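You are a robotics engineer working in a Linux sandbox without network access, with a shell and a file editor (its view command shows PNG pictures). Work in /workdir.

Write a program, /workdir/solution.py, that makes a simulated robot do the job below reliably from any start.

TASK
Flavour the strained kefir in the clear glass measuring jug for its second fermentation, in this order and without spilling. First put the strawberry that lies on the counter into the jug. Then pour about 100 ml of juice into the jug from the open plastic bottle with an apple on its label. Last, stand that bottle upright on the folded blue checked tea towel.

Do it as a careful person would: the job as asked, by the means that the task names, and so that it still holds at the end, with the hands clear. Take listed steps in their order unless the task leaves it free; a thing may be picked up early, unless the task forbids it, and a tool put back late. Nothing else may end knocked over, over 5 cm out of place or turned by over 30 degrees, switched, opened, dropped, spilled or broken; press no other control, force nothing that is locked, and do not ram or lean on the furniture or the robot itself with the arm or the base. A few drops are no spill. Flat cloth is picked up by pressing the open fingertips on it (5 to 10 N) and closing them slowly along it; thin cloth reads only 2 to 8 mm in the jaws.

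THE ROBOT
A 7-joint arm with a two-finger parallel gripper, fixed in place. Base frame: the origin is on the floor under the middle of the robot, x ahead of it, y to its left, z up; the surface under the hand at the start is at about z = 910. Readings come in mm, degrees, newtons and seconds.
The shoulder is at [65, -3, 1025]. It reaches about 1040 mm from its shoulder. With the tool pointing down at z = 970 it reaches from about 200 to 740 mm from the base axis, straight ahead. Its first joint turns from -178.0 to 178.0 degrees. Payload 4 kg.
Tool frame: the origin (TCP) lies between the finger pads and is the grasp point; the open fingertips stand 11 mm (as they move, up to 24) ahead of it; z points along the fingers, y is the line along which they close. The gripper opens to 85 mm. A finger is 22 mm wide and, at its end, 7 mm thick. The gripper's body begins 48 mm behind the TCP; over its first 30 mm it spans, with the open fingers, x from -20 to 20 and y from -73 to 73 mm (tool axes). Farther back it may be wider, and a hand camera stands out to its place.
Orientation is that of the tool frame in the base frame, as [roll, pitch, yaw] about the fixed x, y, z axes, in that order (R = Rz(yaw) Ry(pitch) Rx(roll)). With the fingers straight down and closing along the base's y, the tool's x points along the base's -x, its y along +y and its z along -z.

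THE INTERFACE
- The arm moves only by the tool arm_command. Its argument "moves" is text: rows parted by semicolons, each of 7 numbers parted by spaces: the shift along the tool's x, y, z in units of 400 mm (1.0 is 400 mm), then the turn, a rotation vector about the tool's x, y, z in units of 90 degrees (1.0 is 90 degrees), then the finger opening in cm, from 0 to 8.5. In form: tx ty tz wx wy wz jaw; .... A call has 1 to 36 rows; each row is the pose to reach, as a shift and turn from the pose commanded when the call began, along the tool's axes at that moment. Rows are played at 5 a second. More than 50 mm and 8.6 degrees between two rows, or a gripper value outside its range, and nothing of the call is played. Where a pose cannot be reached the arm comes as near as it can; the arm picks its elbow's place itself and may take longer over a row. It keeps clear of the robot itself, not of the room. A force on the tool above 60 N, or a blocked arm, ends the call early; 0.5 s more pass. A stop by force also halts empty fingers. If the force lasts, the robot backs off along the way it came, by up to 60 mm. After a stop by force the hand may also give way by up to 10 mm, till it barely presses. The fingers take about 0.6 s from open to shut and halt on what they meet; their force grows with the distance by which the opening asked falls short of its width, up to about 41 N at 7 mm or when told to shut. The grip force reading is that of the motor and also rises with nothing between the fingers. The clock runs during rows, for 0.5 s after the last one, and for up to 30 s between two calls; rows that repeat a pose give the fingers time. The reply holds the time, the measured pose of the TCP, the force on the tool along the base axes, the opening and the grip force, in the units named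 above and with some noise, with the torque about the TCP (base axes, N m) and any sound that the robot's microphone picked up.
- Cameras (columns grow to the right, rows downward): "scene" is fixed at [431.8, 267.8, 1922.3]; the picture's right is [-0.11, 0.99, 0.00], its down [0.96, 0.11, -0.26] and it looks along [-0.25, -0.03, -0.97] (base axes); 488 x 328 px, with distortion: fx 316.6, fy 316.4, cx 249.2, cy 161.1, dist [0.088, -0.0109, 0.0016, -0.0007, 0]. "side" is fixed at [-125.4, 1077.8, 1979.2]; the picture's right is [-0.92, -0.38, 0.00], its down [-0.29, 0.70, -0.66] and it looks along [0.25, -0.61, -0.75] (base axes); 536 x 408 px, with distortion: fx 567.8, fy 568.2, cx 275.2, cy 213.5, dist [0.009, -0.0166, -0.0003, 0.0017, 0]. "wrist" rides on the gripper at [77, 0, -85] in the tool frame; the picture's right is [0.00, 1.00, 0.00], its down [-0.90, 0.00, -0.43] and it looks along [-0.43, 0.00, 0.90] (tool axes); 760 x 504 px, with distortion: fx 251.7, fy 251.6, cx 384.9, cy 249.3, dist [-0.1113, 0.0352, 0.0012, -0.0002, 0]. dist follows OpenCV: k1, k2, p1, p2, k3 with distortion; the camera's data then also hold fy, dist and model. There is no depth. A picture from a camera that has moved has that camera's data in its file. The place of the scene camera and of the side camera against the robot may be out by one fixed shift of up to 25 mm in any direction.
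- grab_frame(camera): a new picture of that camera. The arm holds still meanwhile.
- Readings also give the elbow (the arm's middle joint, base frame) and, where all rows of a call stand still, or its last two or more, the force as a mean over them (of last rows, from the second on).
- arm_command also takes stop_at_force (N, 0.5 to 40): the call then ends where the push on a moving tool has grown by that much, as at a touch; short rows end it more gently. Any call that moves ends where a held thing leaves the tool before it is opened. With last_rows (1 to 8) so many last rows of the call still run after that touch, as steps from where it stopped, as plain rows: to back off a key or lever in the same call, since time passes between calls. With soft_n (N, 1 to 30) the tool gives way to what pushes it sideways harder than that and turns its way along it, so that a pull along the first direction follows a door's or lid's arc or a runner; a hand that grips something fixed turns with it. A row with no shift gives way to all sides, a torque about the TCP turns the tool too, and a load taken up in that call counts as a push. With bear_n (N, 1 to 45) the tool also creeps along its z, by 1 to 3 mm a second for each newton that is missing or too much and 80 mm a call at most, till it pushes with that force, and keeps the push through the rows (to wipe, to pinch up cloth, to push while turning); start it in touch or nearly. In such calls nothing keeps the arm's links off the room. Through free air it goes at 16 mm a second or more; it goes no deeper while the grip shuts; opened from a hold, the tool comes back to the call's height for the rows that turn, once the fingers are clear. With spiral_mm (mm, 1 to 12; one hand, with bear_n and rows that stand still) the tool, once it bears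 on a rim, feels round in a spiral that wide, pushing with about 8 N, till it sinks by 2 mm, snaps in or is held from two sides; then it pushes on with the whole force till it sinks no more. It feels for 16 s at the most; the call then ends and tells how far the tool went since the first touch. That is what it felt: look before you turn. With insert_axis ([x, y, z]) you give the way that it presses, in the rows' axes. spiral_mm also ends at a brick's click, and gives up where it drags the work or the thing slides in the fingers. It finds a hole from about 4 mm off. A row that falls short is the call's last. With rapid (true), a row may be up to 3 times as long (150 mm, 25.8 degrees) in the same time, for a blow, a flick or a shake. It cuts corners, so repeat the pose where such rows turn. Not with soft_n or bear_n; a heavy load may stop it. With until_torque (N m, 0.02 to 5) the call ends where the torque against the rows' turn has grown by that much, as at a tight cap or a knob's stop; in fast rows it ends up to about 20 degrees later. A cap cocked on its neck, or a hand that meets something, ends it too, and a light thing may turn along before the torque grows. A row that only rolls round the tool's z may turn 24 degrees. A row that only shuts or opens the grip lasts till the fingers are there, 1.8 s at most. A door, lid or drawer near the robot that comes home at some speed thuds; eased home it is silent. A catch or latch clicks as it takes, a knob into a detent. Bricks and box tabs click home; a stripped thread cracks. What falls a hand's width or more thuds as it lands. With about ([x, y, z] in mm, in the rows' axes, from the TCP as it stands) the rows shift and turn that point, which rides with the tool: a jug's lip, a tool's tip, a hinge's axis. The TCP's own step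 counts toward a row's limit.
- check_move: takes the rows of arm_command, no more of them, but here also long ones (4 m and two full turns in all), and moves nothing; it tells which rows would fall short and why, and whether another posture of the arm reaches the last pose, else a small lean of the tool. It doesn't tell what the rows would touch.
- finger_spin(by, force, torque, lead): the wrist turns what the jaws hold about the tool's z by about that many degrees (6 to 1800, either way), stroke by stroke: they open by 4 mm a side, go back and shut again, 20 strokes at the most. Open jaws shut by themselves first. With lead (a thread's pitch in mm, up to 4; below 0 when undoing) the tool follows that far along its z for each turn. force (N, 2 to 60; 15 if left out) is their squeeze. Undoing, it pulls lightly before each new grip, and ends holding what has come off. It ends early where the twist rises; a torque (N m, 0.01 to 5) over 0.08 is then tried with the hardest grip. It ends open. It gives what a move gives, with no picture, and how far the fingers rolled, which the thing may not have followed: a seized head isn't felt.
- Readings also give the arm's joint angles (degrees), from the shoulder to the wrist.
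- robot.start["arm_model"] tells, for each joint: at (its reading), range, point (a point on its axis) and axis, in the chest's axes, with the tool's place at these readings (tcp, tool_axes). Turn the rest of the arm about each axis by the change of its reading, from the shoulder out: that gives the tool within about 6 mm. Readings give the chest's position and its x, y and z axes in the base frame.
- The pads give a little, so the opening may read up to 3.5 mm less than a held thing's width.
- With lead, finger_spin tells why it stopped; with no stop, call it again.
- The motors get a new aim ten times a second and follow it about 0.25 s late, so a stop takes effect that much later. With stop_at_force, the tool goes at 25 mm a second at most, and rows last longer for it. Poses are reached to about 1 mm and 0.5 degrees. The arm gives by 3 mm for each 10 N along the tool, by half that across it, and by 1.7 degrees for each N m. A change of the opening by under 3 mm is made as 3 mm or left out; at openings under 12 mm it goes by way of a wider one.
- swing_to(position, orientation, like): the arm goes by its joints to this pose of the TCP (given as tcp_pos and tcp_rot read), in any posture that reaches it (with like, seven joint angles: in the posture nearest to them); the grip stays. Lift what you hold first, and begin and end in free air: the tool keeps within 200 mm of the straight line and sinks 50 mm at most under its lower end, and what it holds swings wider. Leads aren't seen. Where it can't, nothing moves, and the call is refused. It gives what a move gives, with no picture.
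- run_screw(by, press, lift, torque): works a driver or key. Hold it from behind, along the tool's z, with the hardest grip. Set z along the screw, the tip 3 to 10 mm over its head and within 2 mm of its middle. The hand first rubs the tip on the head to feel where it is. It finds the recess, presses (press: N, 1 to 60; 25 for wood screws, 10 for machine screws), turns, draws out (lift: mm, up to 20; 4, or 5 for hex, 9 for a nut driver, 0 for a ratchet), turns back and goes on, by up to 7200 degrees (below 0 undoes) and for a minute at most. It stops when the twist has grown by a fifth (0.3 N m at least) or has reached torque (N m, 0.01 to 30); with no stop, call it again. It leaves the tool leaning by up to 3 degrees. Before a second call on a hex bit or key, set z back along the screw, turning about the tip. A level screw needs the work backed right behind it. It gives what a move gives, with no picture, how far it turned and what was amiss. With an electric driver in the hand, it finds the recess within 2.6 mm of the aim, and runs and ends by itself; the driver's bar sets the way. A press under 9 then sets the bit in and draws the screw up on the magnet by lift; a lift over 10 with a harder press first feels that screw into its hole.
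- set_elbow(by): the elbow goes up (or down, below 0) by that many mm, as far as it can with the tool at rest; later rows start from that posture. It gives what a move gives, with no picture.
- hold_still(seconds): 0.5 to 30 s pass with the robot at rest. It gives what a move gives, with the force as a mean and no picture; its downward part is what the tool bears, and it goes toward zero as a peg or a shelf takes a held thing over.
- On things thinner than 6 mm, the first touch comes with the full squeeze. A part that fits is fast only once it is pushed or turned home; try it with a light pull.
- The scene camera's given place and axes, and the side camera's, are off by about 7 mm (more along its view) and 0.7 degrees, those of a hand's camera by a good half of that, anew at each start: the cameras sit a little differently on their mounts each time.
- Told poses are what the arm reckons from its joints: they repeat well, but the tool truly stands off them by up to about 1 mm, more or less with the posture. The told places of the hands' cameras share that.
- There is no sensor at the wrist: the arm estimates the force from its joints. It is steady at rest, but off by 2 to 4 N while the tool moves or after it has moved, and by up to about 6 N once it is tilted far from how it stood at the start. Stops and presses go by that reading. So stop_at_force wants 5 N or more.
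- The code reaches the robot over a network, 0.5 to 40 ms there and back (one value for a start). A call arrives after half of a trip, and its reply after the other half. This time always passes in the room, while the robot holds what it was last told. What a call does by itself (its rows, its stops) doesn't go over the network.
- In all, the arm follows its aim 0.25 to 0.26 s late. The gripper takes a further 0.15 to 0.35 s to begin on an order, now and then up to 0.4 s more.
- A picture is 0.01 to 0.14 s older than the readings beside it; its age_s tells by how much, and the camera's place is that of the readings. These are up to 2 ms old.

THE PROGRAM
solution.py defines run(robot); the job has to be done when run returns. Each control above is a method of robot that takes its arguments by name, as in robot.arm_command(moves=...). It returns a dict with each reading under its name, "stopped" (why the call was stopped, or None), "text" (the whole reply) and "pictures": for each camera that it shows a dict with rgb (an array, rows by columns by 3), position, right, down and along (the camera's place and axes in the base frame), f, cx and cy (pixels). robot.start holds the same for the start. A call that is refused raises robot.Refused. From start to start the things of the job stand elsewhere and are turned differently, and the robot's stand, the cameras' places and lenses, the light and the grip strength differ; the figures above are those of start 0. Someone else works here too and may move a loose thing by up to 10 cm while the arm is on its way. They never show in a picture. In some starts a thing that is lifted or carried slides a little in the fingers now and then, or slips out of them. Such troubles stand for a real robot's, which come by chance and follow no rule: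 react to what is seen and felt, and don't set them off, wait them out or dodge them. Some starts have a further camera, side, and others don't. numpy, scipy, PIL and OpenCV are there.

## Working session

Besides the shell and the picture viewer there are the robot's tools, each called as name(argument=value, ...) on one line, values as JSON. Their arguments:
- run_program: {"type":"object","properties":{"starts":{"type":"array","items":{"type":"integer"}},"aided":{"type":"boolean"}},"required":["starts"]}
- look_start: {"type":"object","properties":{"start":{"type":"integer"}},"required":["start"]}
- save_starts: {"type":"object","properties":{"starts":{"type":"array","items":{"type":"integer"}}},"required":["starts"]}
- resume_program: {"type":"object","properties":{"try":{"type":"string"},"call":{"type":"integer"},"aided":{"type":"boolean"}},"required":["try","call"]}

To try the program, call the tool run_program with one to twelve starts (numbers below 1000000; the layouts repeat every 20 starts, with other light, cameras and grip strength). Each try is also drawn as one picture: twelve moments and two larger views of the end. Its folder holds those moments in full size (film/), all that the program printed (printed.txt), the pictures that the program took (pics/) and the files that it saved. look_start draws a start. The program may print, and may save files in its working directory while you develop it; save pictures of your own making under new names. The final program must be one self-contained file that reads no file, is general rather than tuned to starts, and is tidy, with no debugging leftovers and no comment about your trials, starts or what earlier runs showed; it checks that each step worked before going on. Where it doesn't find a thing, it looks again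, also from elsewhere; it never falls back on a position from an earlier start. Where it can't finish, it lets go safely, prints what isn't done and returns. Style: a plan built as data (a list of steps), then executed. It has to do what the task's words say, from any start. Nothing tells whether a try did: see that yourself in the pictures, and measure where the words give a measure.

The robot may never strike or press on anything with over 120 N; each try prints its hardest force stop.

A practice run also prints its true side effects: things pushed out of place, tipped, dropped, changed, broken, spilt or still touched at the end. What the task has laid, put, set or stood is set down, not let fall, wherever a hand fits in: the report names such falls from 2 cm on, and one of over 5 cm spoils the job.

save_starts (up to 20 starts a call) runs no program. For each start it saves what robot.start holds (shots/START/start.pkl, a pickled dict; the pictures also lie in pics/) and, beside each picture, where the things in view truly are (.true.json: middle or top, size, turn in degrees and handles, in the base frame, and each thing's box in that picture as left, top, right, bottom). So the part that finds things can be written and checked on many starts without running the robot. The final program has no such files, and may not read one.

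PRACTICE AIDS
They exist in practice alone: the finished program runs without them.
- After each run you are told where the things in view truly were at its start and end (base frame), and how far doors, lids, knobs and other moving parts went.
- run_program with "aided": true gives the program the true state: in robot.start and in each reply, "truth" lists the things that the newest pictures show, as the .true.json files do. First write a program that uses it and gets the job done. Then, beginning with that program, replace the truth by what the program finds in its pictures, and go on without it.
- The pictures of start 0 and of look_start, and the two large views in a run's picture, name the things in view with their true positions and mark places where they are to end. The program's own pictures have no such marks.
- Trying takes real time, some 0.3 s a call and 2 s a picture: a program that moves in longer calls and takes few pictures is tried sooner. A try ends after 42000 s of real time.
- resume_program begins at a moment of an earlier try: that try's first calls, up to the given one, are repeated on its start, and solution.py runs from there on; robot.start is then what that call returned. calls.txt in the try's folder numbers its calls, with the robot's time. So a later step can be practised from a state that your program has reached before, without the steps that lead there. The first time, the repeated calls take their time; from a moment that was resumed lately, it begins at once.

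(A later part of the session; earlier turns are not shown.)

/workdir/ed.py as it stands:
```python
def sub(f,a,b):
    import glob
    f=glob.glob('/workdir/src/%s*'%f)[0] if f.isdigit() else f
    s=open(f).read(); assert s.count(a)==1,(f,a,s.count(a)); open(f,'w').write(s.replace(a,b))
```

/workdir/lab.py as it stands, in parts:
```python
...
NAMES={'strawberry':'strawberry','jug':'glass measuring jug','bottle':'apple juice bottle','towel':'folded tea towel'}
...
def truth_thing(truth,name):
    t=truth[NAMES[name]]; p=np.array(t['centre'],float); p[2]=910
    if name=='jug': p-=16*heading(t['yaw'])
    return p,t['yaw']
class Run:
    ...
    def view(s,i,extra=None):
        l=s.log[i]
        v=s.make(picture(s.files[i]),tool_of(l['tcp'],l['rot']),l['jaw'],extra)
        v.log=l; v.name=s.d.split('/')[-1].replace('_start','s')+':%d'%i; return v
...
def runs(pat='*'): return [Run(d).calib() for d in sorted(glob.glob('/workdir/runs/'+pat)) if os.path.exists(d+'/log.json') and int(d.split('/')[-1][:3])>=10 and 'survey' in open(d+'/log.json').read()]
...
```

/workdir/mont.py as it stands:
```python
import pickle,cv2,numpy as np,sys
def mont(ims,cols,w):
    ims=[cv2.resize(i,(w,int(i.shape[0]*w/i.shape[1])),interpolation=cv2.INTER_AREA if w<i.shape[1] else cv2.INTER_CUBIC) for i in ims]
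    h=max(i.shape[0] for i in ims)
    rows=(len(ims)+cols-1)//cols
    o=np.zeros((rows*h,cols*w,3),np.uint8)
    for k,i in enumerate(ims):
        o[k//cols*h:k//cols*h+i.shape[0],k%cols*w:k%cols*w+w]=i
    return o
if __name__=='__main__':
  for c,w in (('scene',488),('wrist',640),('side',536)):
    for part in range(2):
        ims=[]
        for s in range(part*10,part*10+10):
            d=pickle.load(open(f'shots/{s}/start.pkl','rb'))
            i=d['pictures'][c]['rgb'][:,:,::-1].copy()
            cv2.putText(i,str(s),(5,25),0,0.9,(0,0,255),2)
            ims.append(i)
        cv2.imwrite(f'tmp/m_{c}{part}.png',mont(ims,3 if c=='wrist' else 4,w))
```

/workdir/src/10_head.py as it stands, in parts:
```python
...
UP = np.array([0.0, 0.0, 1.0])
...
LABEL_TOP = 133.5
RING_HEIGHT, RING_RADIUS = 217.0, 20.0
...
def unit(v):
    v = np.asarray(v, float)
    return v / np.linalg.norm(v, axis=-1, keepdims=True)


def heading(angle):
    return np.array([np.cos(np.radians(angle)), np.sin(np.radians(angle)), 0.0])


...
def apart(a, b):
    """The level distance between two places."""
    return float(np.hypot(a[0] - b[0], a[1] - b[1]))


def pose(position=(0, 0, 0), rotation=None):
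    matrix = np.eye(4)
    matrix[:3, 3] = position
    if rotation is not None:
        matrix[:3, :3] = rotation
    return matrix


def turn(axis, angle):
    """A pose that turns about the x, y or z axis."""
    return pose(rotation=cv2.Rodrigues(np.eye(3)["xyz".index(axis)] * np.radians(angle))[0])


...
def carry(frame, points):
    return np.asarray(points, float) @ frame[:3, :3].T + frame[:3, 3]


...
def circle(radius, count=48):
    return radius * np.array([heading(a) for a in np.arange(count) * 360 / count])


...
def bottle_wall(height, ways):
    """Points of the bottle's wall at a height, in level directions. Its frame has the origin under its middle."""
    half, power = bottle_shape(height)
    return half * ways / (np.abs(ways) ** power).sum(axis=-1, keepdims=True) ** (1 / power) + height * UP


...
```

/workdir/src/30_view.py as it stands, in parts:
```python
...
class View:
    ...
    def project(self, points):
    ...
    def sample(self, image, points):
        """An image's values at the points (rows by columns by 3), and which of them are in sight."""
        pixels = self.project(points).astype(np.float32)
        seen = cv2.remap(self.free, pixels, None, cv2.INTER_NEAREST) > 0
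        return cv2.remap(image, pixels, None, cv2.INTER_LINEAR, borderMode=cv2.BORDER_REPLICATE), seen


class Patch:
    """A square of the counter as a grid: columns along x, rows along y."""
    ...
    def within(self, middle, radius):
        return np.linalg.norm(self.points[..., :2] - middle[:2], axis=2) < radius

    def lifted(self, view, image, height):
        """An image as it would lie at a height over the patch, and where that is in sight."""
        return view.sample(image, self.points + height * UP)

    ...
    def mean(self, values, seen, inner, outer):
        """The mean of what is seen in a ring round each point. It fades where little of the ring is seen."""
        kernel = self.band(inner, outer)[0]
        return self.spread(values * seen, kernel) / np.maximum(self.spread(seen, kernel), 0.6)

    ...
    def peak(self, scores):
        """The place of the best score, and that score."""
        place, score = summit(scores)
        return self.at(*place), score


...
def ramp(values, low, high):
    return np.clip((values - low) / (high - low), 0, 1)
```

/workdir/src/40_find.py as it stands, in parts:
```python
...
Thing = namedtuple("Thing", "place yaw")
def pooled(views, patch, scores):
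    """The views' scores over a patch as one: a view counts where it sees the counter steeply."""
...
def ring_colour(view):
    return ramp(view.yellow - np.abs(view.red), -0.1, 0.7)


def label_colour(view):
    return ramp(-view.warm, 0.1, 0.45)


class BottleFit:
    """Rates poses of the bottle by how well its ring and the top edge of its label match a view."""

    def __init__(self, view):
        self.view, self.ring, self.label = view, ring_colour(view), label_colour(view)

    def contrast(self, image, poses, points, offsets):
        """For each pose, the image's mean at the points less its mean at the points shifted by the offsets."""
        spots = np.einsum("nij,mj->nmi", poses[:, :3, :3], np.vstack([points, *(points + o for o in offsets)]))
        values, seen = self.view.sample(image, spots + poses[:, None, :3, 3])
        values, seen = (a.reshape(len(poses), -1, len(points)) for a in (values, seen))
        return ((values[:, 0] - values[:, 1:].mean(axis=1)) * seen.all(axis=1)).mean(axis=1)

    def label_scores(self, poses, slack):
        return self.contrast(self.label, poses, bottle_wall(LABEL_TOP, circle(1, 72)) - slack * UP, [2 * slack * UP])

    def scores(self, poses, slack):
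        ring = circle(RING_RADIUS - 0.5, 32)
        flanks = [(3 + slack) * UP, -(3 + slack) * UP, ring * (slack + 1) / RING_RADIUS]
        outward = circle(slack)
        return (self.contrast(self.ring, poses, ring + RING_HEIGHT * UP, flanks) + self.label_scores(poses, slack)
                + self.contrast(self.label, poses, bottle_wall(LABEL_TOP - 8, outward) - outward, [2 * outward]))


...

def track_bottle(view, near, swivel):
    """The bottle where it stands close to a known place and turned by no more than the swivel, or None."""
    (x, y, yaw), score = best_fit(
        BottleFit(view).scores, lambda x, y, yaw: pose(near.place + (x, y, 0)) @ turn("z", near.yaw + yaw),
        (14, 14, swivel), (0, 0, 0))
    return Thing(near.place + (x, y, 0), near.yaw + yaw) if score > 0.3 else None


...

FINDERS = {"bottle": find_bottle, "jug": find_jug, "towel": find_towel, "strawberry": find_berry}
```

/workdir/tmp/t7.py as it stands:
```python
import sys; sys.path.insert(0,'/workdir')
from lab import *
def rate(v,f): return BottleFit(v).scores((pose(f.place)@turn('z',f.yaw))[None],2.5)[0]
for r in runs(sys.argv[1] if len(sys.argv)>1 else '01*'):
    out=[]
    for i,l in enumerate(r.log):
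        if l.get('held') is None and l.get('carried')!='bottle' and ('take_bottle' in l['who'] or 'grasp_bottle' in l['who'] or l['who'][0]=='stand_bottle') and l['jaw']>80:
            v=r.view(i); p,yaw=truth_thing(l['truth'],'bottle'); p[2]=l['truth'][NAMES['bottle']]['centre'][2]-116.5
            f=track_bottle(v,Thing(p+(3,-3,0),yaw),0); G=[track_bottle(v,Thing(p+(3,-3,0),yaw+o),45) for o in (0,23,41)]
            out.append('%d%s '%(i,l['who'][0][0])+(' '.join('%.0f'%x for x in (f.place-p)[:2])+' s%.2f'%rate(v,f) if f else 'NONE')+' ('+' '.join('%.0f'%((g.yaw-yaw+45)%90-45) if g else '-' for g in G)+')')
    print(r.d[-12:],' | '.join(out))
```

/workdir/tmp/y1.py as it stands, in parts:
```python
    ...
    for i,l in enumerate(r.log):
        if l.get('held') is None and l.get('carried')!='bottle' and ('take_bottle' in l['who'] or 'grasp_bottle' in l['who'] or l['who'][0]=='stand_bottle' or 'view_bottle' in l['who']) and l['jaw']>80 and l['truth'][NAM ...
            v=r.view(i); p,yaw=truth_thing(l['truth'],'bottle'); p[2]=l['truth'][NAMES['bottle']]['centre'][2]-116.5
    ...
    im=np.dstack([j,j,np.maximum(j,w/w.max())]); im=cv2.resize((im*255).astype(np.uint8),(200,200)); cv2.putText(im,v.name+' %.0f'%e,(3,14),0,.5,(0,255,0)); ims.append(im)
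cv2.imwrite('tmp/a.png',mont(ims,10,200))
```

```bash
cd /workdir && cat ed.py && cat dev/resume.py dev/e2.py && cat brief.sh && python3 tmp/t7.py
```

```text
def sub(f,a,b):
    import glob
    f=glob.glob('/workdir/src/%s*'%f)[0] if f.isdigit() else f
    s=open(f).read(); assert s.count(a)==1,(f,a,s.count(a)); open(f,'w').write(s.replace(a,b))
import pickle
def revive(robot,k,rig):
    """a Job in the middle of a try"""
    st=pickle.load(open(f'/workdir/shots/{k%20}/start.pkl','rb'))
    robot.start=dict(robot.start); robot.start.setdefault('arm_model',st['arm_model'])
    job=Job(robot); job.calibrated=True
    job.rig.mount=pose(rig[0],Rotation.from_rotvec(rig[1],degrees=True).as_matrix()); job.rig.counter=910.; job.rig.hue=np.array(rig[2])
    for t in json.load(open(f'/workdir/shots/{k%20}/pics/000_scene.true.json'))['things']: STATE['truth'].setdefault(t['name'],t)
    for n in NAMES: job.things[n]=true_thing(n)
    return job
def inhand(job,tag=''):
    t=STATE['truth'][NAMES['bottle']]; print('   INHAND',tag,_r(carry(np.linalg.inv(job.arm.measured()),t['centre'])),t['tilt'],job.arm.reading['gripper_width'],job.arm.reading['grip_force'])
def _run(robot):
    job=revive(robot,9,([0,0,0],[0,0,0],[.161,.362])); arm=job.arm
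    ask=29.0 if arm.aim[0,3]<650 else 28
    for i in range(30):
        arm.set_jaw(42)
        t=arm.reading['clock']; arm.set_jaw(ask); out=[(arm.reading['gripper_width'],arm.reading['grip_force'])]; dt=arm.reading['clock']-t
        arm.wait(0.5); out.append((arm.reading['gripper_width'],arm.reading['grip_force']))
        print('ASK',i,ask,'%.1f'%dt,out,'EVENT' if max(f for w,f in out)>7 else '')
        if out[-1][1]<4.0: ask-=(4.6-out[-1][1])/1.5
#!/bin/bash
# short digest of a dev run
for d in "$@"; do echo "== $d"; grep -vE "^[0-9]+ (swing|hold_|arm_c|PIC)" $d/printed.txt | grep -v '^ *$' | sed 's/^ *//' | cut -c1-170; grep -E "stopped|out of reach|sound|thud" $d/printed.txt | sed -E 's/ q \[[^]]*\]//' | cut -c1-230; done
s/010_start0 13v -2 -1 s0.94 (1 -1 -1) | 14g -1 0 s0.92 (-2 -1 -1) | 15g -1 0 s1.14 (-4 -4 -4) | 16g -1 -1 s1.40 (-3 -3 -3) | 17g -0 1 s0.70 (0 -1 -1) | 25s -1 0 s0.96 (7 5 5)
/010_start16 13v 0 1 s0.68 (2 2 2) | 14g -0 0 s0.65 (1 4 4) | 15g -0 -0 s0.68 (-0 -0 -0) | 16g -0 0 s0.65 (-2 -2 -2) | 17g -0 -0 s0.48 (1 1 1) | 25s 1 1 s0.43 (31 42 42)
s/010_start8 13v -2 -1 s0.99 (0 1 1) | 14g -2 -1 s0.83 (-1 -1 -1) | 15g -2 -1 s1.13 (-2 -3 -3) | 16g -3 -1 s1.27 (-2 -3 -3) | 17g 0 -1 s0.61 (-0 -2 -2) | 25s 1 -2 s0.90 (3 7 7)
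s/011_start1 10l 0 -1 s0.66 (0 0 0) | 11a -3 -0 s0.32 (-8 -9 -9) | 12l -1 -1 s0.65 (0 1 1) | 13a -3 0 s0.32 (-9 -21 -21) | 14a -3 0 s0.37 (-21 -22 -22) | 15l -1 -1 s0.70 (-1 -0 -0) | 16a NONE (-17 -17 -17) | 17a -3 -0 s0.39 (-23 -23 -23) | 18l -0 -1 s0.65 (0 1 1) | 19a -1 -1 s0.55 (-3 -3 -3) | 20a -1 -1 s0.53 (-0 4 4) | 21a -0 -2 s0.50 (40 40 40) | 26l NONE (- - -) | 27l NONE (- - -) | 28l NONE (- - -) | 29l NONE (- - -) | 30l NONE (- - -) | 31l NONE (- - -) | 32l NONE (- - -) | 33l NONE (- - -)
s/011_start9 
s/014_start1 10l 0 -1 s0.65 (1 1 1) | 11a NONE (39 39 39) | 12a NONE (-41 -38 -38) | 13a NONE (-42 -41 -41) | 22s -1 -1 s0.42 (-8 -0 -0)
/014_start16 10l 0 0 s0.68 (1 1 1) | 11a -1 -0 s0.72 (0 1 1) | 12a -1 -0 s0.59 (1 1 1) | 13a -1 -1 s0.68 (0 -0 -0) | 22s NONE (- - -)
s/014_start8 10l -2 -1 s0.91 (2 3 3) | 11a -2 -1 s0.82 (-1 -1 -1) | 12a -2 -2 s0.96 (-6 -10 -10) | 13a -2 -2 s0.80 (-3 -3 -3) | 22s -0 -2 s0.59 (0 1 1)
s/014_start9 28l -0 -1 s0.37 (-0 42 42) | 29a 0 1 s0.53 (-32 -29 -29) | 30a 0 1 s0.56 (-1 -14 -14) | 31a -0 2 s0.49 (7 2 2) | 40s NONE (- - -)
```

```bash
cd /workdir && cat > tmp/t8.py <<'E'
import sys; sys.path.insert(0,'/workdir')
from lab import *
ims=[]
for d,ii in (('014_start1',(11,12,13,22)),('014_start16',(11,22)),('014_start9',(28,29,40)),('011_start1',(16,))):
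    r=runs(d)[0]
    for i in ii:
        v=r.view(i); l=v.log; p,yaw=truth_thing(l['truth'],'bottle'); p[2]=l['truth'][NAMES['bottle']]['centre'][2]-116.5
        B=pose(p)@turn('z',yaw)
        pts=np.vstack([bottle_wall(z,circle(1,40)) for z in (0,LABEL_TOP,233)])
        uv=v.project(carry(B,pts)); c=(uv.min(0)+uv.max(0))/2; h=(uv.max(0)-uv.min(0)).max()/2+15
        M=np.array([[150/h,0,150-c[0]*150/h],[0,150/h,150-c[1]*150/h]])
        rgb=cv2.warpAffine(v.rgb[:,:,::-1].copy(),M,(300,300),flags=cv2.INTER_CUBIC)
        ev=np.dstack([label_colour(v),ring_colour(v),ramp(v.red,-.05,.15)*ramp(v.red-v.yellow,-.35,-.1)])*v.free[...,None]
        ev=cv2.warpAffine((ev*255).astype(np.uint8),M,(300,300))
        for q in np.vstack([v.project(carry(B,bottle_wall(LABEL_TOP,circle(1,40)))),v.project(carry(B,circle(19.5,16)+RING_HEIGHT*UP))]):
            cv2.circle(ev,tuple(np.round(M@[*q,1]).astype(int)),1,(255,255,255),-1)
        F=BottleFit(v); P=B[None]; ring=circle(RING_RADIUS-.5,32); s=2.5; o=circle(s)
        cv2.putText(rgb,v.name+' %.2f %.2f %.2f'%(F.contrast(F.ring,P,ring+RING_HEIGHT*UP,[(3+s)*UP,-(3+s)*UP,ring*(s+1)/RING_RADIUS])[0],F.label_scores(P,s)[0],F.contrast(F.label,P,bottle_wall(LABEL_TOP-8,o)-o,[2*o])[0]),(3,14),0,.5,(0,255,255))
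        ims.append(np.vstack([rgb,ev]))
cv2.imwrite('tmp/a.png',np.vstack([np.hstack(ims[:5]),np.hstack(ims[5:10])]))
E
python3 tmp/t8.py
```

```text
(no output)
```

View /workdir/tmp/a.png

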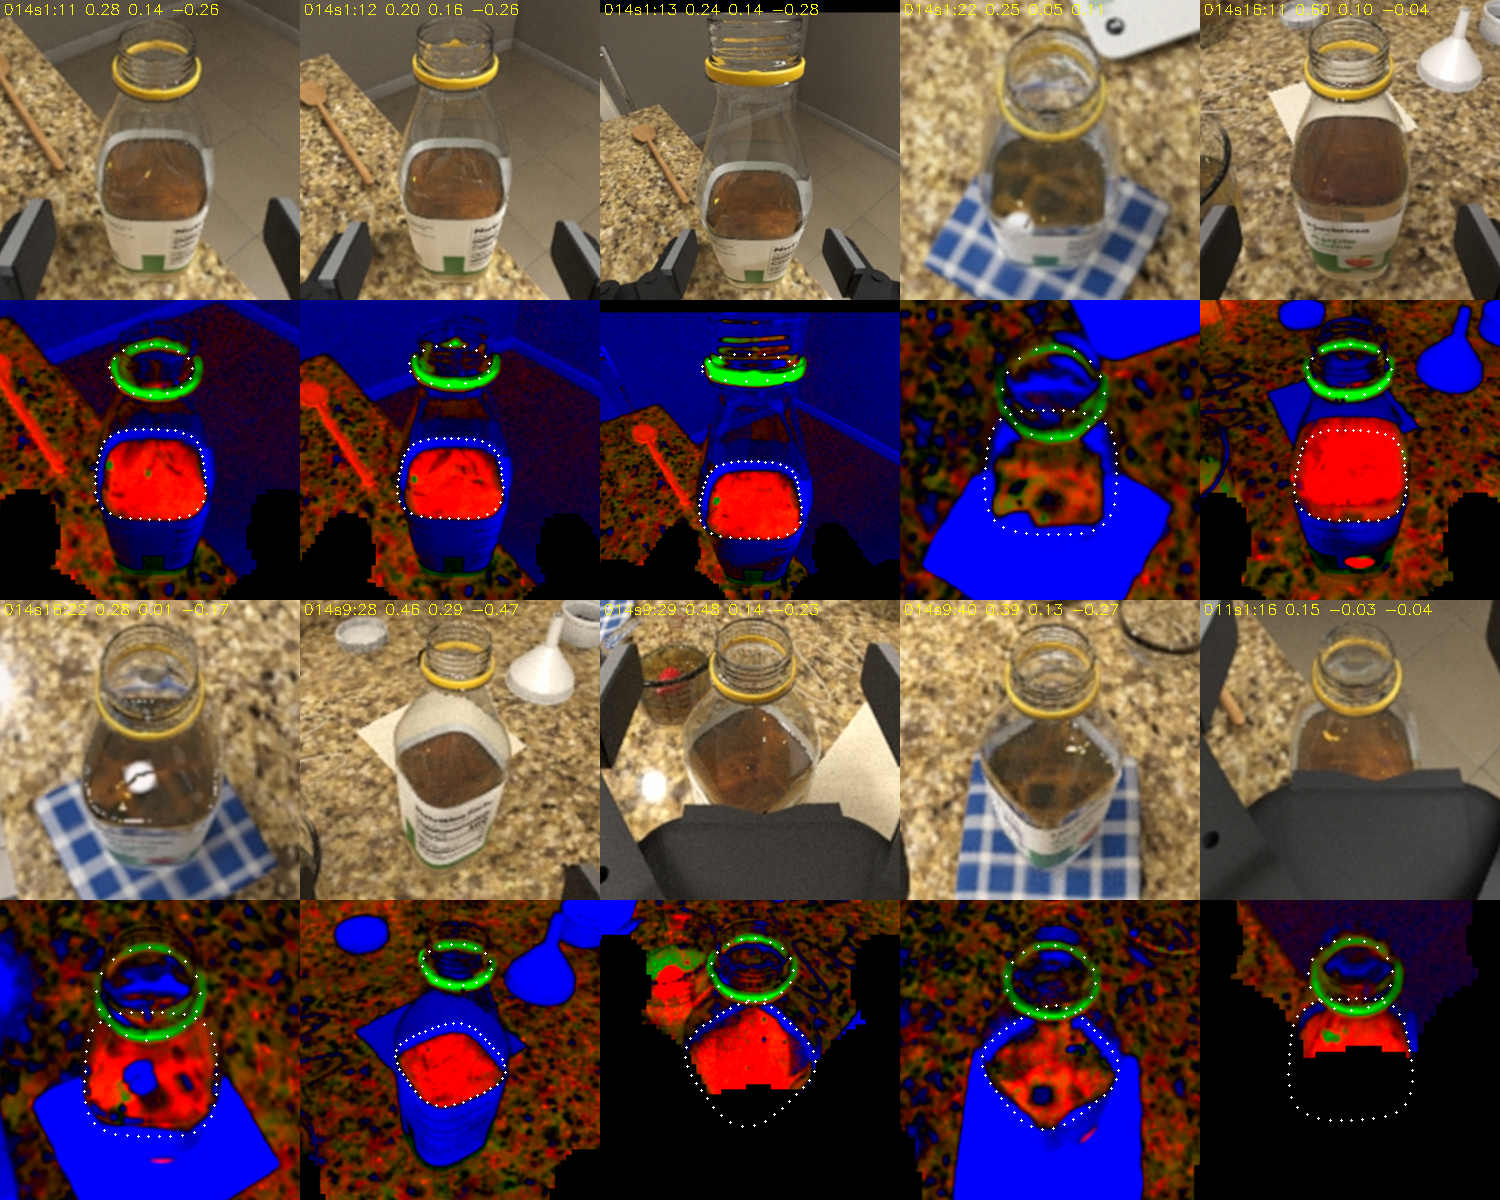

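```bash
cd /workdir && python3 - <<'E'
from ed import sub
s=open('src/40_find.py').read()
a=s.index('class BottleFit:'); b=s.index('FINDERS =')
new='''def juice_colour(view):
    return ramp(view.red, -0.05, 0.15) * ramp(view.red - view.yellow, -0.35, -0.1)


def contrast(view, image, places, points, offsets):
    """For each place, an image's mean at the points round it less its mean at these points shifted by the offsets."""
    values, seen = view.sample(image, places[:, None] + np.vstack([points, *(points + o for o in offsets)]))
    values, seen = (a.reshape(len(places), -1, len(points)) for a in (values, seen))
    return ((values[:, 0] - values[:, 1:].mean(axis=1)) * seen.all(axis=1)).mean(axis=1)


def track_bottle(view, near):
    """The bottle where it stands close to a known place, by its ring and the top edge of its label, or None."""
    yellow, white = ring_colour(view), label_colour(view)
    ring = circle(RING_RADIUS - 0.5, 32)
    edge = carry(turn("z", near.yaw), bottle_wall(LABEL_TOP, circle(1, 72)))
    place = near.place
    for half, slack in ((14, 4.0), (4, 2.5)):
        patch = Patch(place, half, half / 7, place[2])
        places, flanks = patch.points.reshape(-1, 3), [(3 + slack) * UP, -(3 + slack) * UP, ring * (slack + 1) / 20]
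        scores = (contrast(view, yellow, places, ring + RING_HEIGHT * UP, flanks)
                  + contrast(view, white, places, edge - slack * UP, [2 * slack * UP]))
        place, score = patch.peak(scores.reshape(patch.wanted.shape))
    return near._replace(place=place) if score > 0.25 else None


def squareness(view, place):
    """How square the juice's outline is round a place, as a complex number whose angle is four times its yaw."""
    patch = Patch(place, 70, 1.0, place[2])
    juice, seen = patch.lifted(view, cv2.GaussianBlur(juice_colour(view), (0, 0), 1), LABEL_TOP)
    juice = cv2.GaussianBlur(juice, (0, 0), 2)
    slope, outward = cv2.Sobel(juice, -1, 1, 0) + 1j * cv2.Sobel(juice, -1, 0, 1), (patch.points - place) @ [1, 1j, 0]
    weights = np.abs(slope) ** 2 * seen * patch.within(place, 62) * ((slope * outward.conj()).real < 0)
    return seen.mean() ** 2 * (weights * np.exp(4j * np.angle(slope))).sum() / (weights.sum() + 1)


def find_bottle(views, patch):
    place, score = patch.peak(pooled(views, patch, bottle_scores))
    if score < 0.1:
        return None
    aslant = sorted(views, key=lambda view: abs(unit(view.place - place - LABEL_TOP * UP)[2] - 0.8))
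    rough = Thing(place, np.angle(sum(squareness(view, place) for view in aslant[:3]), deg=True) / 4)
    return next(filter(None, (track_bottle(view, rough) for view in aslant)), None)


'''
open('src/40_find.py','w').write(s[:a]+new+s[b:])
E
cat > tmp/t7.py <<'E'
import sys; sys.path.insert(0,'/workdir')
from lab import *
import lab
src=open('/workdir/src/40_find.py').read(); src=src[src.index('def track_bottle'):src.index('def squareness')].replace('track_bottle','tb').replace('return near._replace(place=place) if score > 0.25 else None','return place,score')
exec(src)
for r in runs(sys.argv[1] if len(sys.argv)>1 else '01*'):
    out=[]
    for i,l in enumerate(r.log):
        if l.get('held') is None and l.get('carried')!='bottle' and ('take_bottle' in l['who'] or 'grasp_bottle' in l['who'] or 'view_bottle' in l['who'] or l['who'][0]=='stand_bottle') and l['jaw']>80:
            v=r.view(i); p,yaw=truth_thing(l['truth'],'bottle'); p[2]=l['truth'][NAMES['bottle']]['centre'][2]-116.5
            q,s=tb(v,Thing(p+(5,-4,0),yaw))
            bad=max(tb(v,Thing(p+d*heading(a),yaw))[1] for a in range(0,360,45) for d in (45,80))
            near=min(np.hypot(*(tb(v,Thing(p+25*heading(a),yaw))[0]-p-25*heading(a))[:2]) for a in range(0,360,45))
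            patch=Patch(p+(30,20,0),200,1.5,p[2]); patch.wanted=patch.within(p+(30,20,0),130); f=find_bottle([v],patch)
            print(v.name,l['who'][0][:4],(q-p)[:2],'s %.2f bad %.2f near %.0f'%(s,bad,near),'find',f and ((f.place-p)[:2],round((f.yaw-yaw+45)%90-45)),'%.2f'%abs(squareness(v,p)))
E
python3 tmp/t7.py
```

```text
010s0:13 view [-1.8 -0.6] s 0.94 bad 0.14 near 18 find (array([-1.8, -0.6]), 1) 0.44
010s0:14 gras [-1.4  0.7] s 0.86 bad 0.14 near 10 find (array([-1.4,  0.7]), 1) 0.36
010s0:15 gras [-0.7  0.6] s 1.00 bad 0.34 near 18 find (array([-0.5,  0.7]), 1) 0.37
010s0:16 gras [-0.6  0.2] s 1.28 bad 0.60 near 18 find (array([23. , 45.4]), 5) 0.37
010s0:17 gras [-0.6 -0.7] s 0.81 bad 0.31 near 15 find (array([-0.6, -0.7]), -2) 0.19
010s0:25 stan [-1.2  0.4] s 0.83 bad 0.15 near 7 find (array([-1.2,  0.4]), -6) 0.19
010s16:13 view [0.3 0.6] s 0.70 bad 0.15 near 11 find (array([0.3, 0.6]), 2) 0.42
010s16:14 gras [0.1 0.1] s 0.66 bad 0.10 near 13 find (array([0. , 0.1]), -3) 0.19
010s16:15 gras [ 0.2 -0.2] s 0.69 bad 0.14 near 11 find (array([ 0.2, -0.2]), -1) 0.27
010s16:16 gras [ 0.1 -0.1] s 0.64 bad 0.15 near 11 find (array([ 0.2, -0. ]), -3) 0.20
010s16:17 gras [-0.2 -0.3] s 0.49 bad 0.29 near 11 find (array([0.1, 0.1]), 4) 0.12
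010s16:25 stan [1.  1.6] s 0.56 bad 0.15 near 11 find (array([1. , 1.5]), -5) 0.26
010s8:13 view [-1.7 -1.3] s 1.00 bad 0.15 near 14 find (array([-1.7, -1.3]), -1) 0.42
010s8:14 gras [-1.7 -1.5] s 0.74 bad 0.14 near 11 find (array([-1.7, -1.6]), 1) 0.34
010s8:15 gras [-1.  -1.8] s 1.01 bad 0.34 near 18 find (array([-1.2, -1.8]), 2) 0.34
010s8:16 gras [-1.4 -1.6] s 1.15 bad 0.62 near 14 find None 0.33
010s8:17 gras [-1.1 -2.1] s 0.65 bad 0.26 near 15 find (array([-0.5, -1.6]), -2) 0.18
010s8:25 stan [ 0.4 -1.9] s 0.79 bad 0.14 near 4 find (array([ 0.4, -1.9]), 3) 0.16
011s1:10 loca [ 0.1 -1. ] s 0.88 bad 0.14 near 14 find (array([ 0.1, -1. ]), 0) 0.42
011s1:11 appr [-2.8 -0.2] s 0.42 bad 0.07 near 11 find None 0.04
011s1:12 loca [-1.  -1.1] s 0.91 bad 0.16 near 10 find (array([-0.9, -1.1]), -2) 0.41
011s1:13 appr [-3.1  0.4] s 0.42 bad 0.07 near 11 find None 0.04
011s1:14 appr [-3.1  0.3] s 0.52 bad 0.09 near 3 find None 0.09
011s1:15 loca [-1.3 -1.1] s 0.92 bad 0.15 near 9 find (array([-1.3, -1. ]), -2) 0.43
011s1:16 appr [-2.8  0.3] s 0.41 bad 0.08 near 7 find None 0.04
011s1:17 appr [-2.8 -0.3] s 0.53 bad 0.08 near 3 find None 0.09
011s1:18 loca [-0.5 -1.1] s 0.91 bad 0.14 near 11 find (array([-0.4, -1.1]), -2) 0.41
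011s1:19 appr [-0.8 -1.2] s 0.85 bad 0.14 near 11 find (array([-0.9, -1.2]), -2) 0.32
011s1:20 appr [-0.7 -1.3] s 0.89 bad 0.13 near 11 find (array([-0.7, -1.3]), -1) 0.32
011s1:21 appr [-0.5 -1.5] s 0.96 bad 0.32 near 11 find (array([-0.5, -1.4]), -2) 0.27
011s1:26 loca [-12.6   5.3] s 0.01 bad 0.02 near 9 find None 0.33
011s1:27 loca [-10.9   3.9] s 0.01 bad 0.02 near 7 find None 0.28
011s1:28 loca [-11.8   4.5] s 0.01 bad 0.02 near 14 find None 0.34
011s1:29 loca [  5.  -16.3] s 0.01 bad 0.02 near 8 find None 0.38
011s1:30 loca [-13.    2.8] s 0.01 bad 0.02 near 13 find None 0.27
011s1:31 loca [  4.9 -18.5] s 0.01 bad 0.02 near 8 find None 0.38
011s1:32 loca [-11.8  12.3] s 0.01 bad 0.02 near 14 find None 0.30
011s1:33 loca [  6.4 -19.8] s 0.01 bad 0.02 near 4 find None 0.29
014s1:10 loca [-0.1 -0.6] s 0.88 bad 0.15 near 14 find (array([-0.1, -0.6]), 0) 0.42
014s1:11 appr [-2.7  0.3] s 0.77 bad 0.11 near 12 find (array([-2.7,  0.3]), 3) 0.29
014s1:12 appr [-2.9  0.2] s 0.67 bad 0.17 near 4 find (array([-2.9,  0.1]), 1) 0.28
014s1:13 appr [-3.   0.3] s 0.73 bad 0.16 near 5 find (array([-3. ,  0.3]), 1) 0.29
014s1:22 stan [-0.5 -0.6] s 0.31 bad 0.10 near 5 find (array([-0.6, -0.7]), 2) 0.24
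014s16:10 loca [0.  0.5] s 0.70 bad 0.14 near 12 find (array([0.1, 0.4]), 3) 0.45
014s16:11 appr [-0.3 -0.3] s 0.70 bad 0.13 near 13 find (array([-0.3, -0.3]), 0) 0.23
014s16:12 appr [-0.7 -0.4] s 0.57 bad 0.13 near 11 find (array([-0.7, -0.4]), 0) 0.30
014s16:13 appr [-0.6 -0.6] s 0.66 bad 0.24 near 9 find (array([-0.6, -0.6]), 2) 0.24
014s16:22 stan [-0.   0.8] s 0.31 bad 0.09 near 3 find (array([0. , 0.7]), -1) 0.13
014s8:10 loca [-1.8 -0.7] s 0.86 bad 0.15 near 13 find (array([-1.8, -0.7]), 0) 0.40
014s8:11 appr [-2.2 -1.3] s 0.68 bad 0.18 near 11 find (array([-2.2, -1.4]), 2) 0.42
014s8:12 appr [-3.7 -2.9] s 0.80 bad 0.37 near 18 find (array([-2.5, -2.2]), -22) 0.09
014s8:13 appr [-1.1 -2. ] s 0.64 bad 0.27 near 18 find (array([-1. , -1.9]), 0) 0.41
014s8:22 stan [-0.3 -1.7] s 0.49 bad 0.12 near 9 find (array([-0.3, -1.6]), 14) 0.06
014s9:28 loca [-0.7 -0.9] s 0.83 bad 0.21 near 12 find (array([-0.7, -0.9]), -1) 0.49
014s9:29 appr [0.1 0.9] s 0.70 bad 0.13 near 8 find (array([0.1, 0.9]), -1) 0.10
014s9:30 appr [0.1 1.2] s 0.84 bad 0.16 near 8 find (array([0.1, 1.2]), 0) 0.11
014s9:31 appr [-0.5  2. ] s 0.85 bad 0.19 near 9 find (array([0.6, 0.8]), 0) 0.14
014s9:40 stan [0.2 0.6] s 0.56 bad 0.10 near 5 find (array([0.4, 0.8]), 3) 0.28
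```

```bash
cd /workdir && python3 - <<'E'
from ed import sub
sub('40','''def track_bottle(view, near):
    """The bottle where it stands close to a known place, by its ring and the top edge of its label, or None."""''','''def track_bottle(view, near, reach):
    """The bottle where it stands within reach of a known place, by its ring and the top edge of its label, or None."""''')
sub('40','''    for half, slack in ((14, 4.0), (4, 2.5)):
        patch = Patch(place, half, half / 7, place[2])''','''    for half, step, slack in ((reach, 2.5, 4.0), (4, 0.5, 2.5)):
        patch = Patch(place, half, step, place[2])''')
sub('40','track_bottle(view, rough)','track_bottle(view, rough, 15)')
E
cat > tmp/t7.py <<'E'
import sys; sys.path.insert(0,'/workdir')
from lab import *
import lab
src=open('/workdir/src/40_find.py').read(); src=src[src.index('def track_bottle'):src.index('def squareness')].replace('track_bottle','tb').replace('return near._replace(place=place) if score > 0.25 else None','return place,score')
exec(src)
for r in runs(sys.argv[1] if len(sys.argv)>1 else '01*'):
    out=[]
    for i,l in enumerate(r.log):
        if l.get('held') is None and l.get('carried')!='bottle' and ('take_bottle' in l['who'] or 'grasp_bottle' in l['who'] or 'view_bottle' in l['who'] or l['who'][0]=='stand_bottle') and l['jaw']>80:
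            v=r.view(i); p,yaw=truth_thing(l['truth'],'bottle'); p[2]=l['truth'][NAMES['bottle']]['centre'][2]-116.5
            t=time.time(); R=[tb(v,Thing(p+d*heading(a),yaw+y),110) for d,a,y in ((1,0,0),(61,45,20),(93,200,45))]
            print(v.name,l['who'][0][:4],*['%.0f s%.2f |'%(apart(q,p),s) for q,s in R],'%.2fs'%((time.time()-t)/3))
E
python3 tmp/t7.py
```

```text
010s0:13 view 2 s0.94 | 2 s0.72 | 2 s0.62 | 0.19s
010s0:14 gras 2 s0.87 | 2 s0.73 | 2 s0.63 | 0.15s
010s0:15 gras 1 s1.00 | 1 s0.87 | 2 s0.79 | 0.20s
010s0:16 gras 1 s1.28 | 1 s1.07 | 4 s0.97 | 0.20s
010s0:17 gras 1 s0.82 | 1 s0.64 | 4 s0.55 | 0.21s
010s0:25 stan 1 s0.83 | 2 s0.72 | 1 s0.63 | 0.18s
010s16:13 view 1 s0.70 | 1 s0.61 | 1 s0.57 | 0.19s
010s16:14 gras 0 s0.66 | 0 s0.62 | 0 s0.61 | 0.21s
010s16:15 gras 0 s0.69 | 1 s0.66 | 1 s0.63 | 0.20s
010s16:16 gras 0 s0.64 | 1 s0.58 | 1 s0.57 | 0.21s
010s16:17 gras 0 s0.49 | 0 s0.42 | 0 s0.43 | 0.18s
010s16:25 stan 2 s0.56 | 2 s0.57 | 2 s0.55 | 0.21s
010s8:13 view 2 s1.00 | 2 s0.75 | 2 s0.61 | 0.19s
010s8:14 gras 2 s0.74 | 2 s0.60 | 2 s0.57 | 0.22s
010s8:15 gras 2 s1.00 | 2 s0.85 | 1 s0.76 | 0.19s
010s8:16 gras 2 s1.14 | 2 s0.94 | 4 s0.91 | 0.19s
010s8:17 gras 2 s0.65 | 2 s0.49 | 2 s0.46 | 0.20s
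010s8:25 stan 2 s0.79 | 2 s0.68 | 2 s0.60 | 0.18s
011s1:10 loca 1 s0.88 | 1 s0.67 | 1 s0.56 | 0.16s
011s1:11 appr 3 s0.42 | 3 s0.38 | 3 s0.33 | 0.14s
011s1:12 loca 1 s0.91 | 2 s0.71 | 2 s0.60 | 0.14s
011s1:13 appr 3 s0.41 | 3 s0.38 | 3 s0.34 | 0.17s
011s1:14 appr 3 s0.52 | 3 s0.47 | 3 s0.45 | 0.14s
011s1:15 loca 2 s0.91 | 2 s0.69 | 2 s0.59 | 0.15s
011s1:16 appr 3 s0.41 | 3 s0.38 | 3 s0.34 | 0.15s
011s1:17 appr 3 s0.54 | 3 s0.48 | 3 s0.45 | 0.17s
011s1:18 loca 1 s0.91 | 1 s0.70 | 1 s0.60 | 0.17s
011s1:19 appr 1 s0.85 | 2 s0.68 | 1 s0.58 | 0.15s
011s1:20 appr 2 s0.89 | 2 s0.71 | 1 s0.62 | 0.15s
011s1:21 appr 2 s0.96 | 2 s0.73 | 1 s0.61 | 0.18s
011s1:26 loca 45 s0.02 | 45 s0.02 | 45 s0.02 | 0.14s
011s1:27 loca 44 s0.02 | 43 s0.02 | 11 s0.01 | 0.14s
011s1:28 loca 44 s0.02 | 45 s0.02 | 45 s0.02 | 0.15s
011s1:29 loca 45 s0.02 | 45 s0.02 | 45 s0.02 | 0.16s
011s1:30 loca 45 s0.02 | 45 s0.02 | 44 s0.02 | 0.15s
011s1:31 loca 44 s0.02 | 44 s0.02 | 45 s0.02 | 0.14s
011s1:32 loca 43 s0.02 | 43 s0.02 | 43 s0.02 | 0.20s
011s1:33 loca 43 s0.02 | 43 s0.02 | 43 s0.02 | 0.17s
014s1:10 loca 1 s0.88 | 1 s0.67 | 1 s0.55 | 0.14s
014s1:11 appr 3 s0.77 | 3 s0.68 | 3 s0.59 | 0.16s
014s1:12 appr 3 s0.67 | 3 s0.59 | 3 s0.51 | 0.18s
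014s1:13 appr 3 s0.73 | 3 s0.63 | 3 s0.55 | 0.17s
014s1:22 stan 1 s0.31 | 1 s0.30 | 1 s0.30 | 0.16s
014s16:10 loca 0 s0.70 | 1 s0.60 | 1 s0.56 | 0.17s
014s16:11 appr 0 s0.70 | 0 s0.65 | 0 s0.61 | 0.18s
014s16:12 appr 1 s0.58 | 1 s0.49 | 1 s0.44 | 0.18s
014s16:13 appr 1 s0.66 | 0 s0.53 | 0 s0.51 | 0.18s
014s16:22 stan 1 s0.31 | 1 s0.32 | 1 s0.31 | 0.15s
014s8:10 loca 2 s0.86 | 2 s0.68 | 2 s0.59 | 0.14s
014s8:11 appr 3 s0.68 | 2 s0.54 | 3 s0.47 | 0.16s
014s8:12 appr 5 s0.79 | 4 s0.70 | 3 s0.64 | 0.19s
014s8:13 appr 3 s0.64 | 4 s0.49 | 3 s0.41 | 0.15s
014s8:22 stan 2 s0.49 | 2 s0.42 | 2 s0.39 | 0.17s
014s9:28 loca 1 s0.83 | 1 s0.58 | 1 s0.53 | 0.18s
014s9:29 appr 1 s0.70 | 1 s0.59 | 1 s0.58 | 0.20s
014s9:30 appr 1 s0.83 | 1 s0.69 | 1 s0.63 | 0.18s
014s9:31 appr 2 s0.85 | 0 s0.66 | 1 s0.53 | 0.17s
014s9:40 stan 1 s0.56 | 1 s0.50 | 0 s0.45 | 0.13s
```

```bash
cd /workdir && cat > tmp/y2.py <<'E'
import sys; sys.path.insert(0,'/workdir')
from lab import *
for r in runs(sys.argv[1] if len(sys.argv)>1 else '01*'):
    for i,l in enumerate(r.log):
        if l.get('held') is None and l.get('carried')!='bottle' and ('take_bottle' in l['who'] and l['who'][0]=='locate' or 'view_bottle' in l['who'] or l['who'][0]=='stand_bottle') and l['jaw']>80 and l['truth'][NAMES['bottle']]['tilt']<5:
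            v=r.view(i); p,yaw=truth_thing(l['truth'],'bottle'); p[2]=l['truth'][NAMES['bottle']]['centre'][2]-116.5
            f=track_bottle(v,Thing(p,yaw+45),15); q=f.place
            out=[]
            for slack in (1.5,2.5,4):
                Y=np.arange(-45,45,1.5); S=np.array([contrast(v,label_colour(v),q[None],carry(turn('z',yaw+y),bottle_wall(LABEL_TOP,circle(1,72)))-slack*UP,[2*slack*UP])[0] for y in Y])
                z=(S*np.exp(4j*np.radians(Y))).mean()
                out.append('%5.1f/%5.1f (%.3f)'%(Y[S.argmax()],np.angle(z,deg=True)/4,abs(z)))
            s=squareness(v,q)
            print(v.name,l['who'][0][:4],*out,'sq %.1f (%.2f)'%((np.angle(s,deg=True)/4-yaw+45)%90-45,abs(s)))
E
python3 tmp/y2.py
```

```text
010s0:25 stan   6.0/  3.5 (0.032)   3.0/  3.4 (0.048)   1.5/  2.8 (0.056) sq -6.6 (0.20)
010s16:25 stan  13.5/ 32.2 (0.005)  13.5/ 22.7 (0.006)  -4.5/  7.6 (0.012) sq -5.2 (0.27)
010s8:25 stan   3.0/  0.4 (0.032)   1.5/  0.0 (0.047)  -1.5/ -0.6 (0.056) sq 3.2 (0.14)
011s1:10 loca   1.5/  1.1 (0.049)   1.5/  0.9 (0.072)   1.5/  0.6 (0.091) sq 0.0 (0.42)
011s1:12 loca   0.0/  1.5 (0.046)   0.0/  1.1 (0.069)   0.0/  0.5 (0.091) sq -2.3 (0.41)
011s1:15 loca   0.0/  1.4 (0.045)   0.0/  1.1 (0.069)   1.5/  0.5 (0.093) sq -2.0 (0.43)
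011s1:18 loca   0.0/  1.3 (0.045)   0.0/  0.9 (0.068)   0.0/  0.4 (0.090) sq -2.3 (0.41)
014s1:10 loca   1.5/  0.9 (0.050)   1.5/  0.9 (0.074)   0.0/  0.6 (0.093) sq -0.1 (0.42)
014s1:22 stan -19.5/-23.9 (0.003) -22.5/-23.1 (0.005) -21.0/-19.9 (0.006) sq 2.4 (0.24)
014s16:10 loca   0.0/  2.5 (0.018)   1.5/  2.6 (0.027)   3.0/  3.1 (0.034) sq 2.9 (0.45)
014s16:22 stan  12.0/ 14.1 (0.003)  12.0/ 15.2 (0.004)  16.5/ 23.5 (0.003) sq 1.2 (0.13)
014s8:10 loca   1.5/  0.4 (0.039)   0.0/  0.5 (0.059)   1.5/  0.8 (0.074) sq -0.2 (0.40)
014s8:22 stan   0.0/ -0.2 (0.014)   0.0/ -0.2 (0.023)  -1.5/ -0.4 (0.033) sq 13.3 (0.05)
014s9:28 loca   0.0/ -1.0 (0.044)   0.0/ -1.0 (0.066)   0.0/ -1.1 (0.091) sq -1.2 (0.49)
014s9:40 stan  -4.5/ -0.6 (0.016)  -4.5/ -0.8 (0.027)  -1.5/ -0.7 (0.040) sq 3.5 (0.28)
```

```bash
cd /workdir && python3 - <<'E'
from ed import sub
sub('40','cv2.GaussianBlur(juice_colour(view), (0, 0), 1)','cv2.GaussianBlur(juice_colour(view) - label_colour(view), (0, 0), 1)')
sub('40','if score > 0.25 else None\n\n\ndef squareness','if score > 0.2 else None\n\n\ndef squareness')
E
python3 tmp/y2.py | sed 's/  *[-0-9.]*\/.*sq/ sq/'
```

```text
010s0:25 stan sq -10.7 (0.15)
010s16:25 stan sq -7.8 (0.27)
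010s8:25 stan sq -1.3 (0.03)
011s1:10 loca sq -0.6 (0.45)
011s1:12 loca sq -0.6 (0.49)
011s1:15 loca sq -0.3 (0.50)
011s1:18 loca sq -0.1 (0.48)
014s1:10 loca sq -0.9 (0.45)
014s1:22 stan sq 3.1 (0.34)
014s16:10 loca sq 2.7 (0.45)
014s16:22 stan sq -6.2 (0.21)
014s8:10 loca sq 0.4 (0.41)
014s8:22 stan sq 2.8 (0.20)
014s9:28 loca sq 0.0 (0.56)
014s9:40 stan sq 3.1 (0.44)
```

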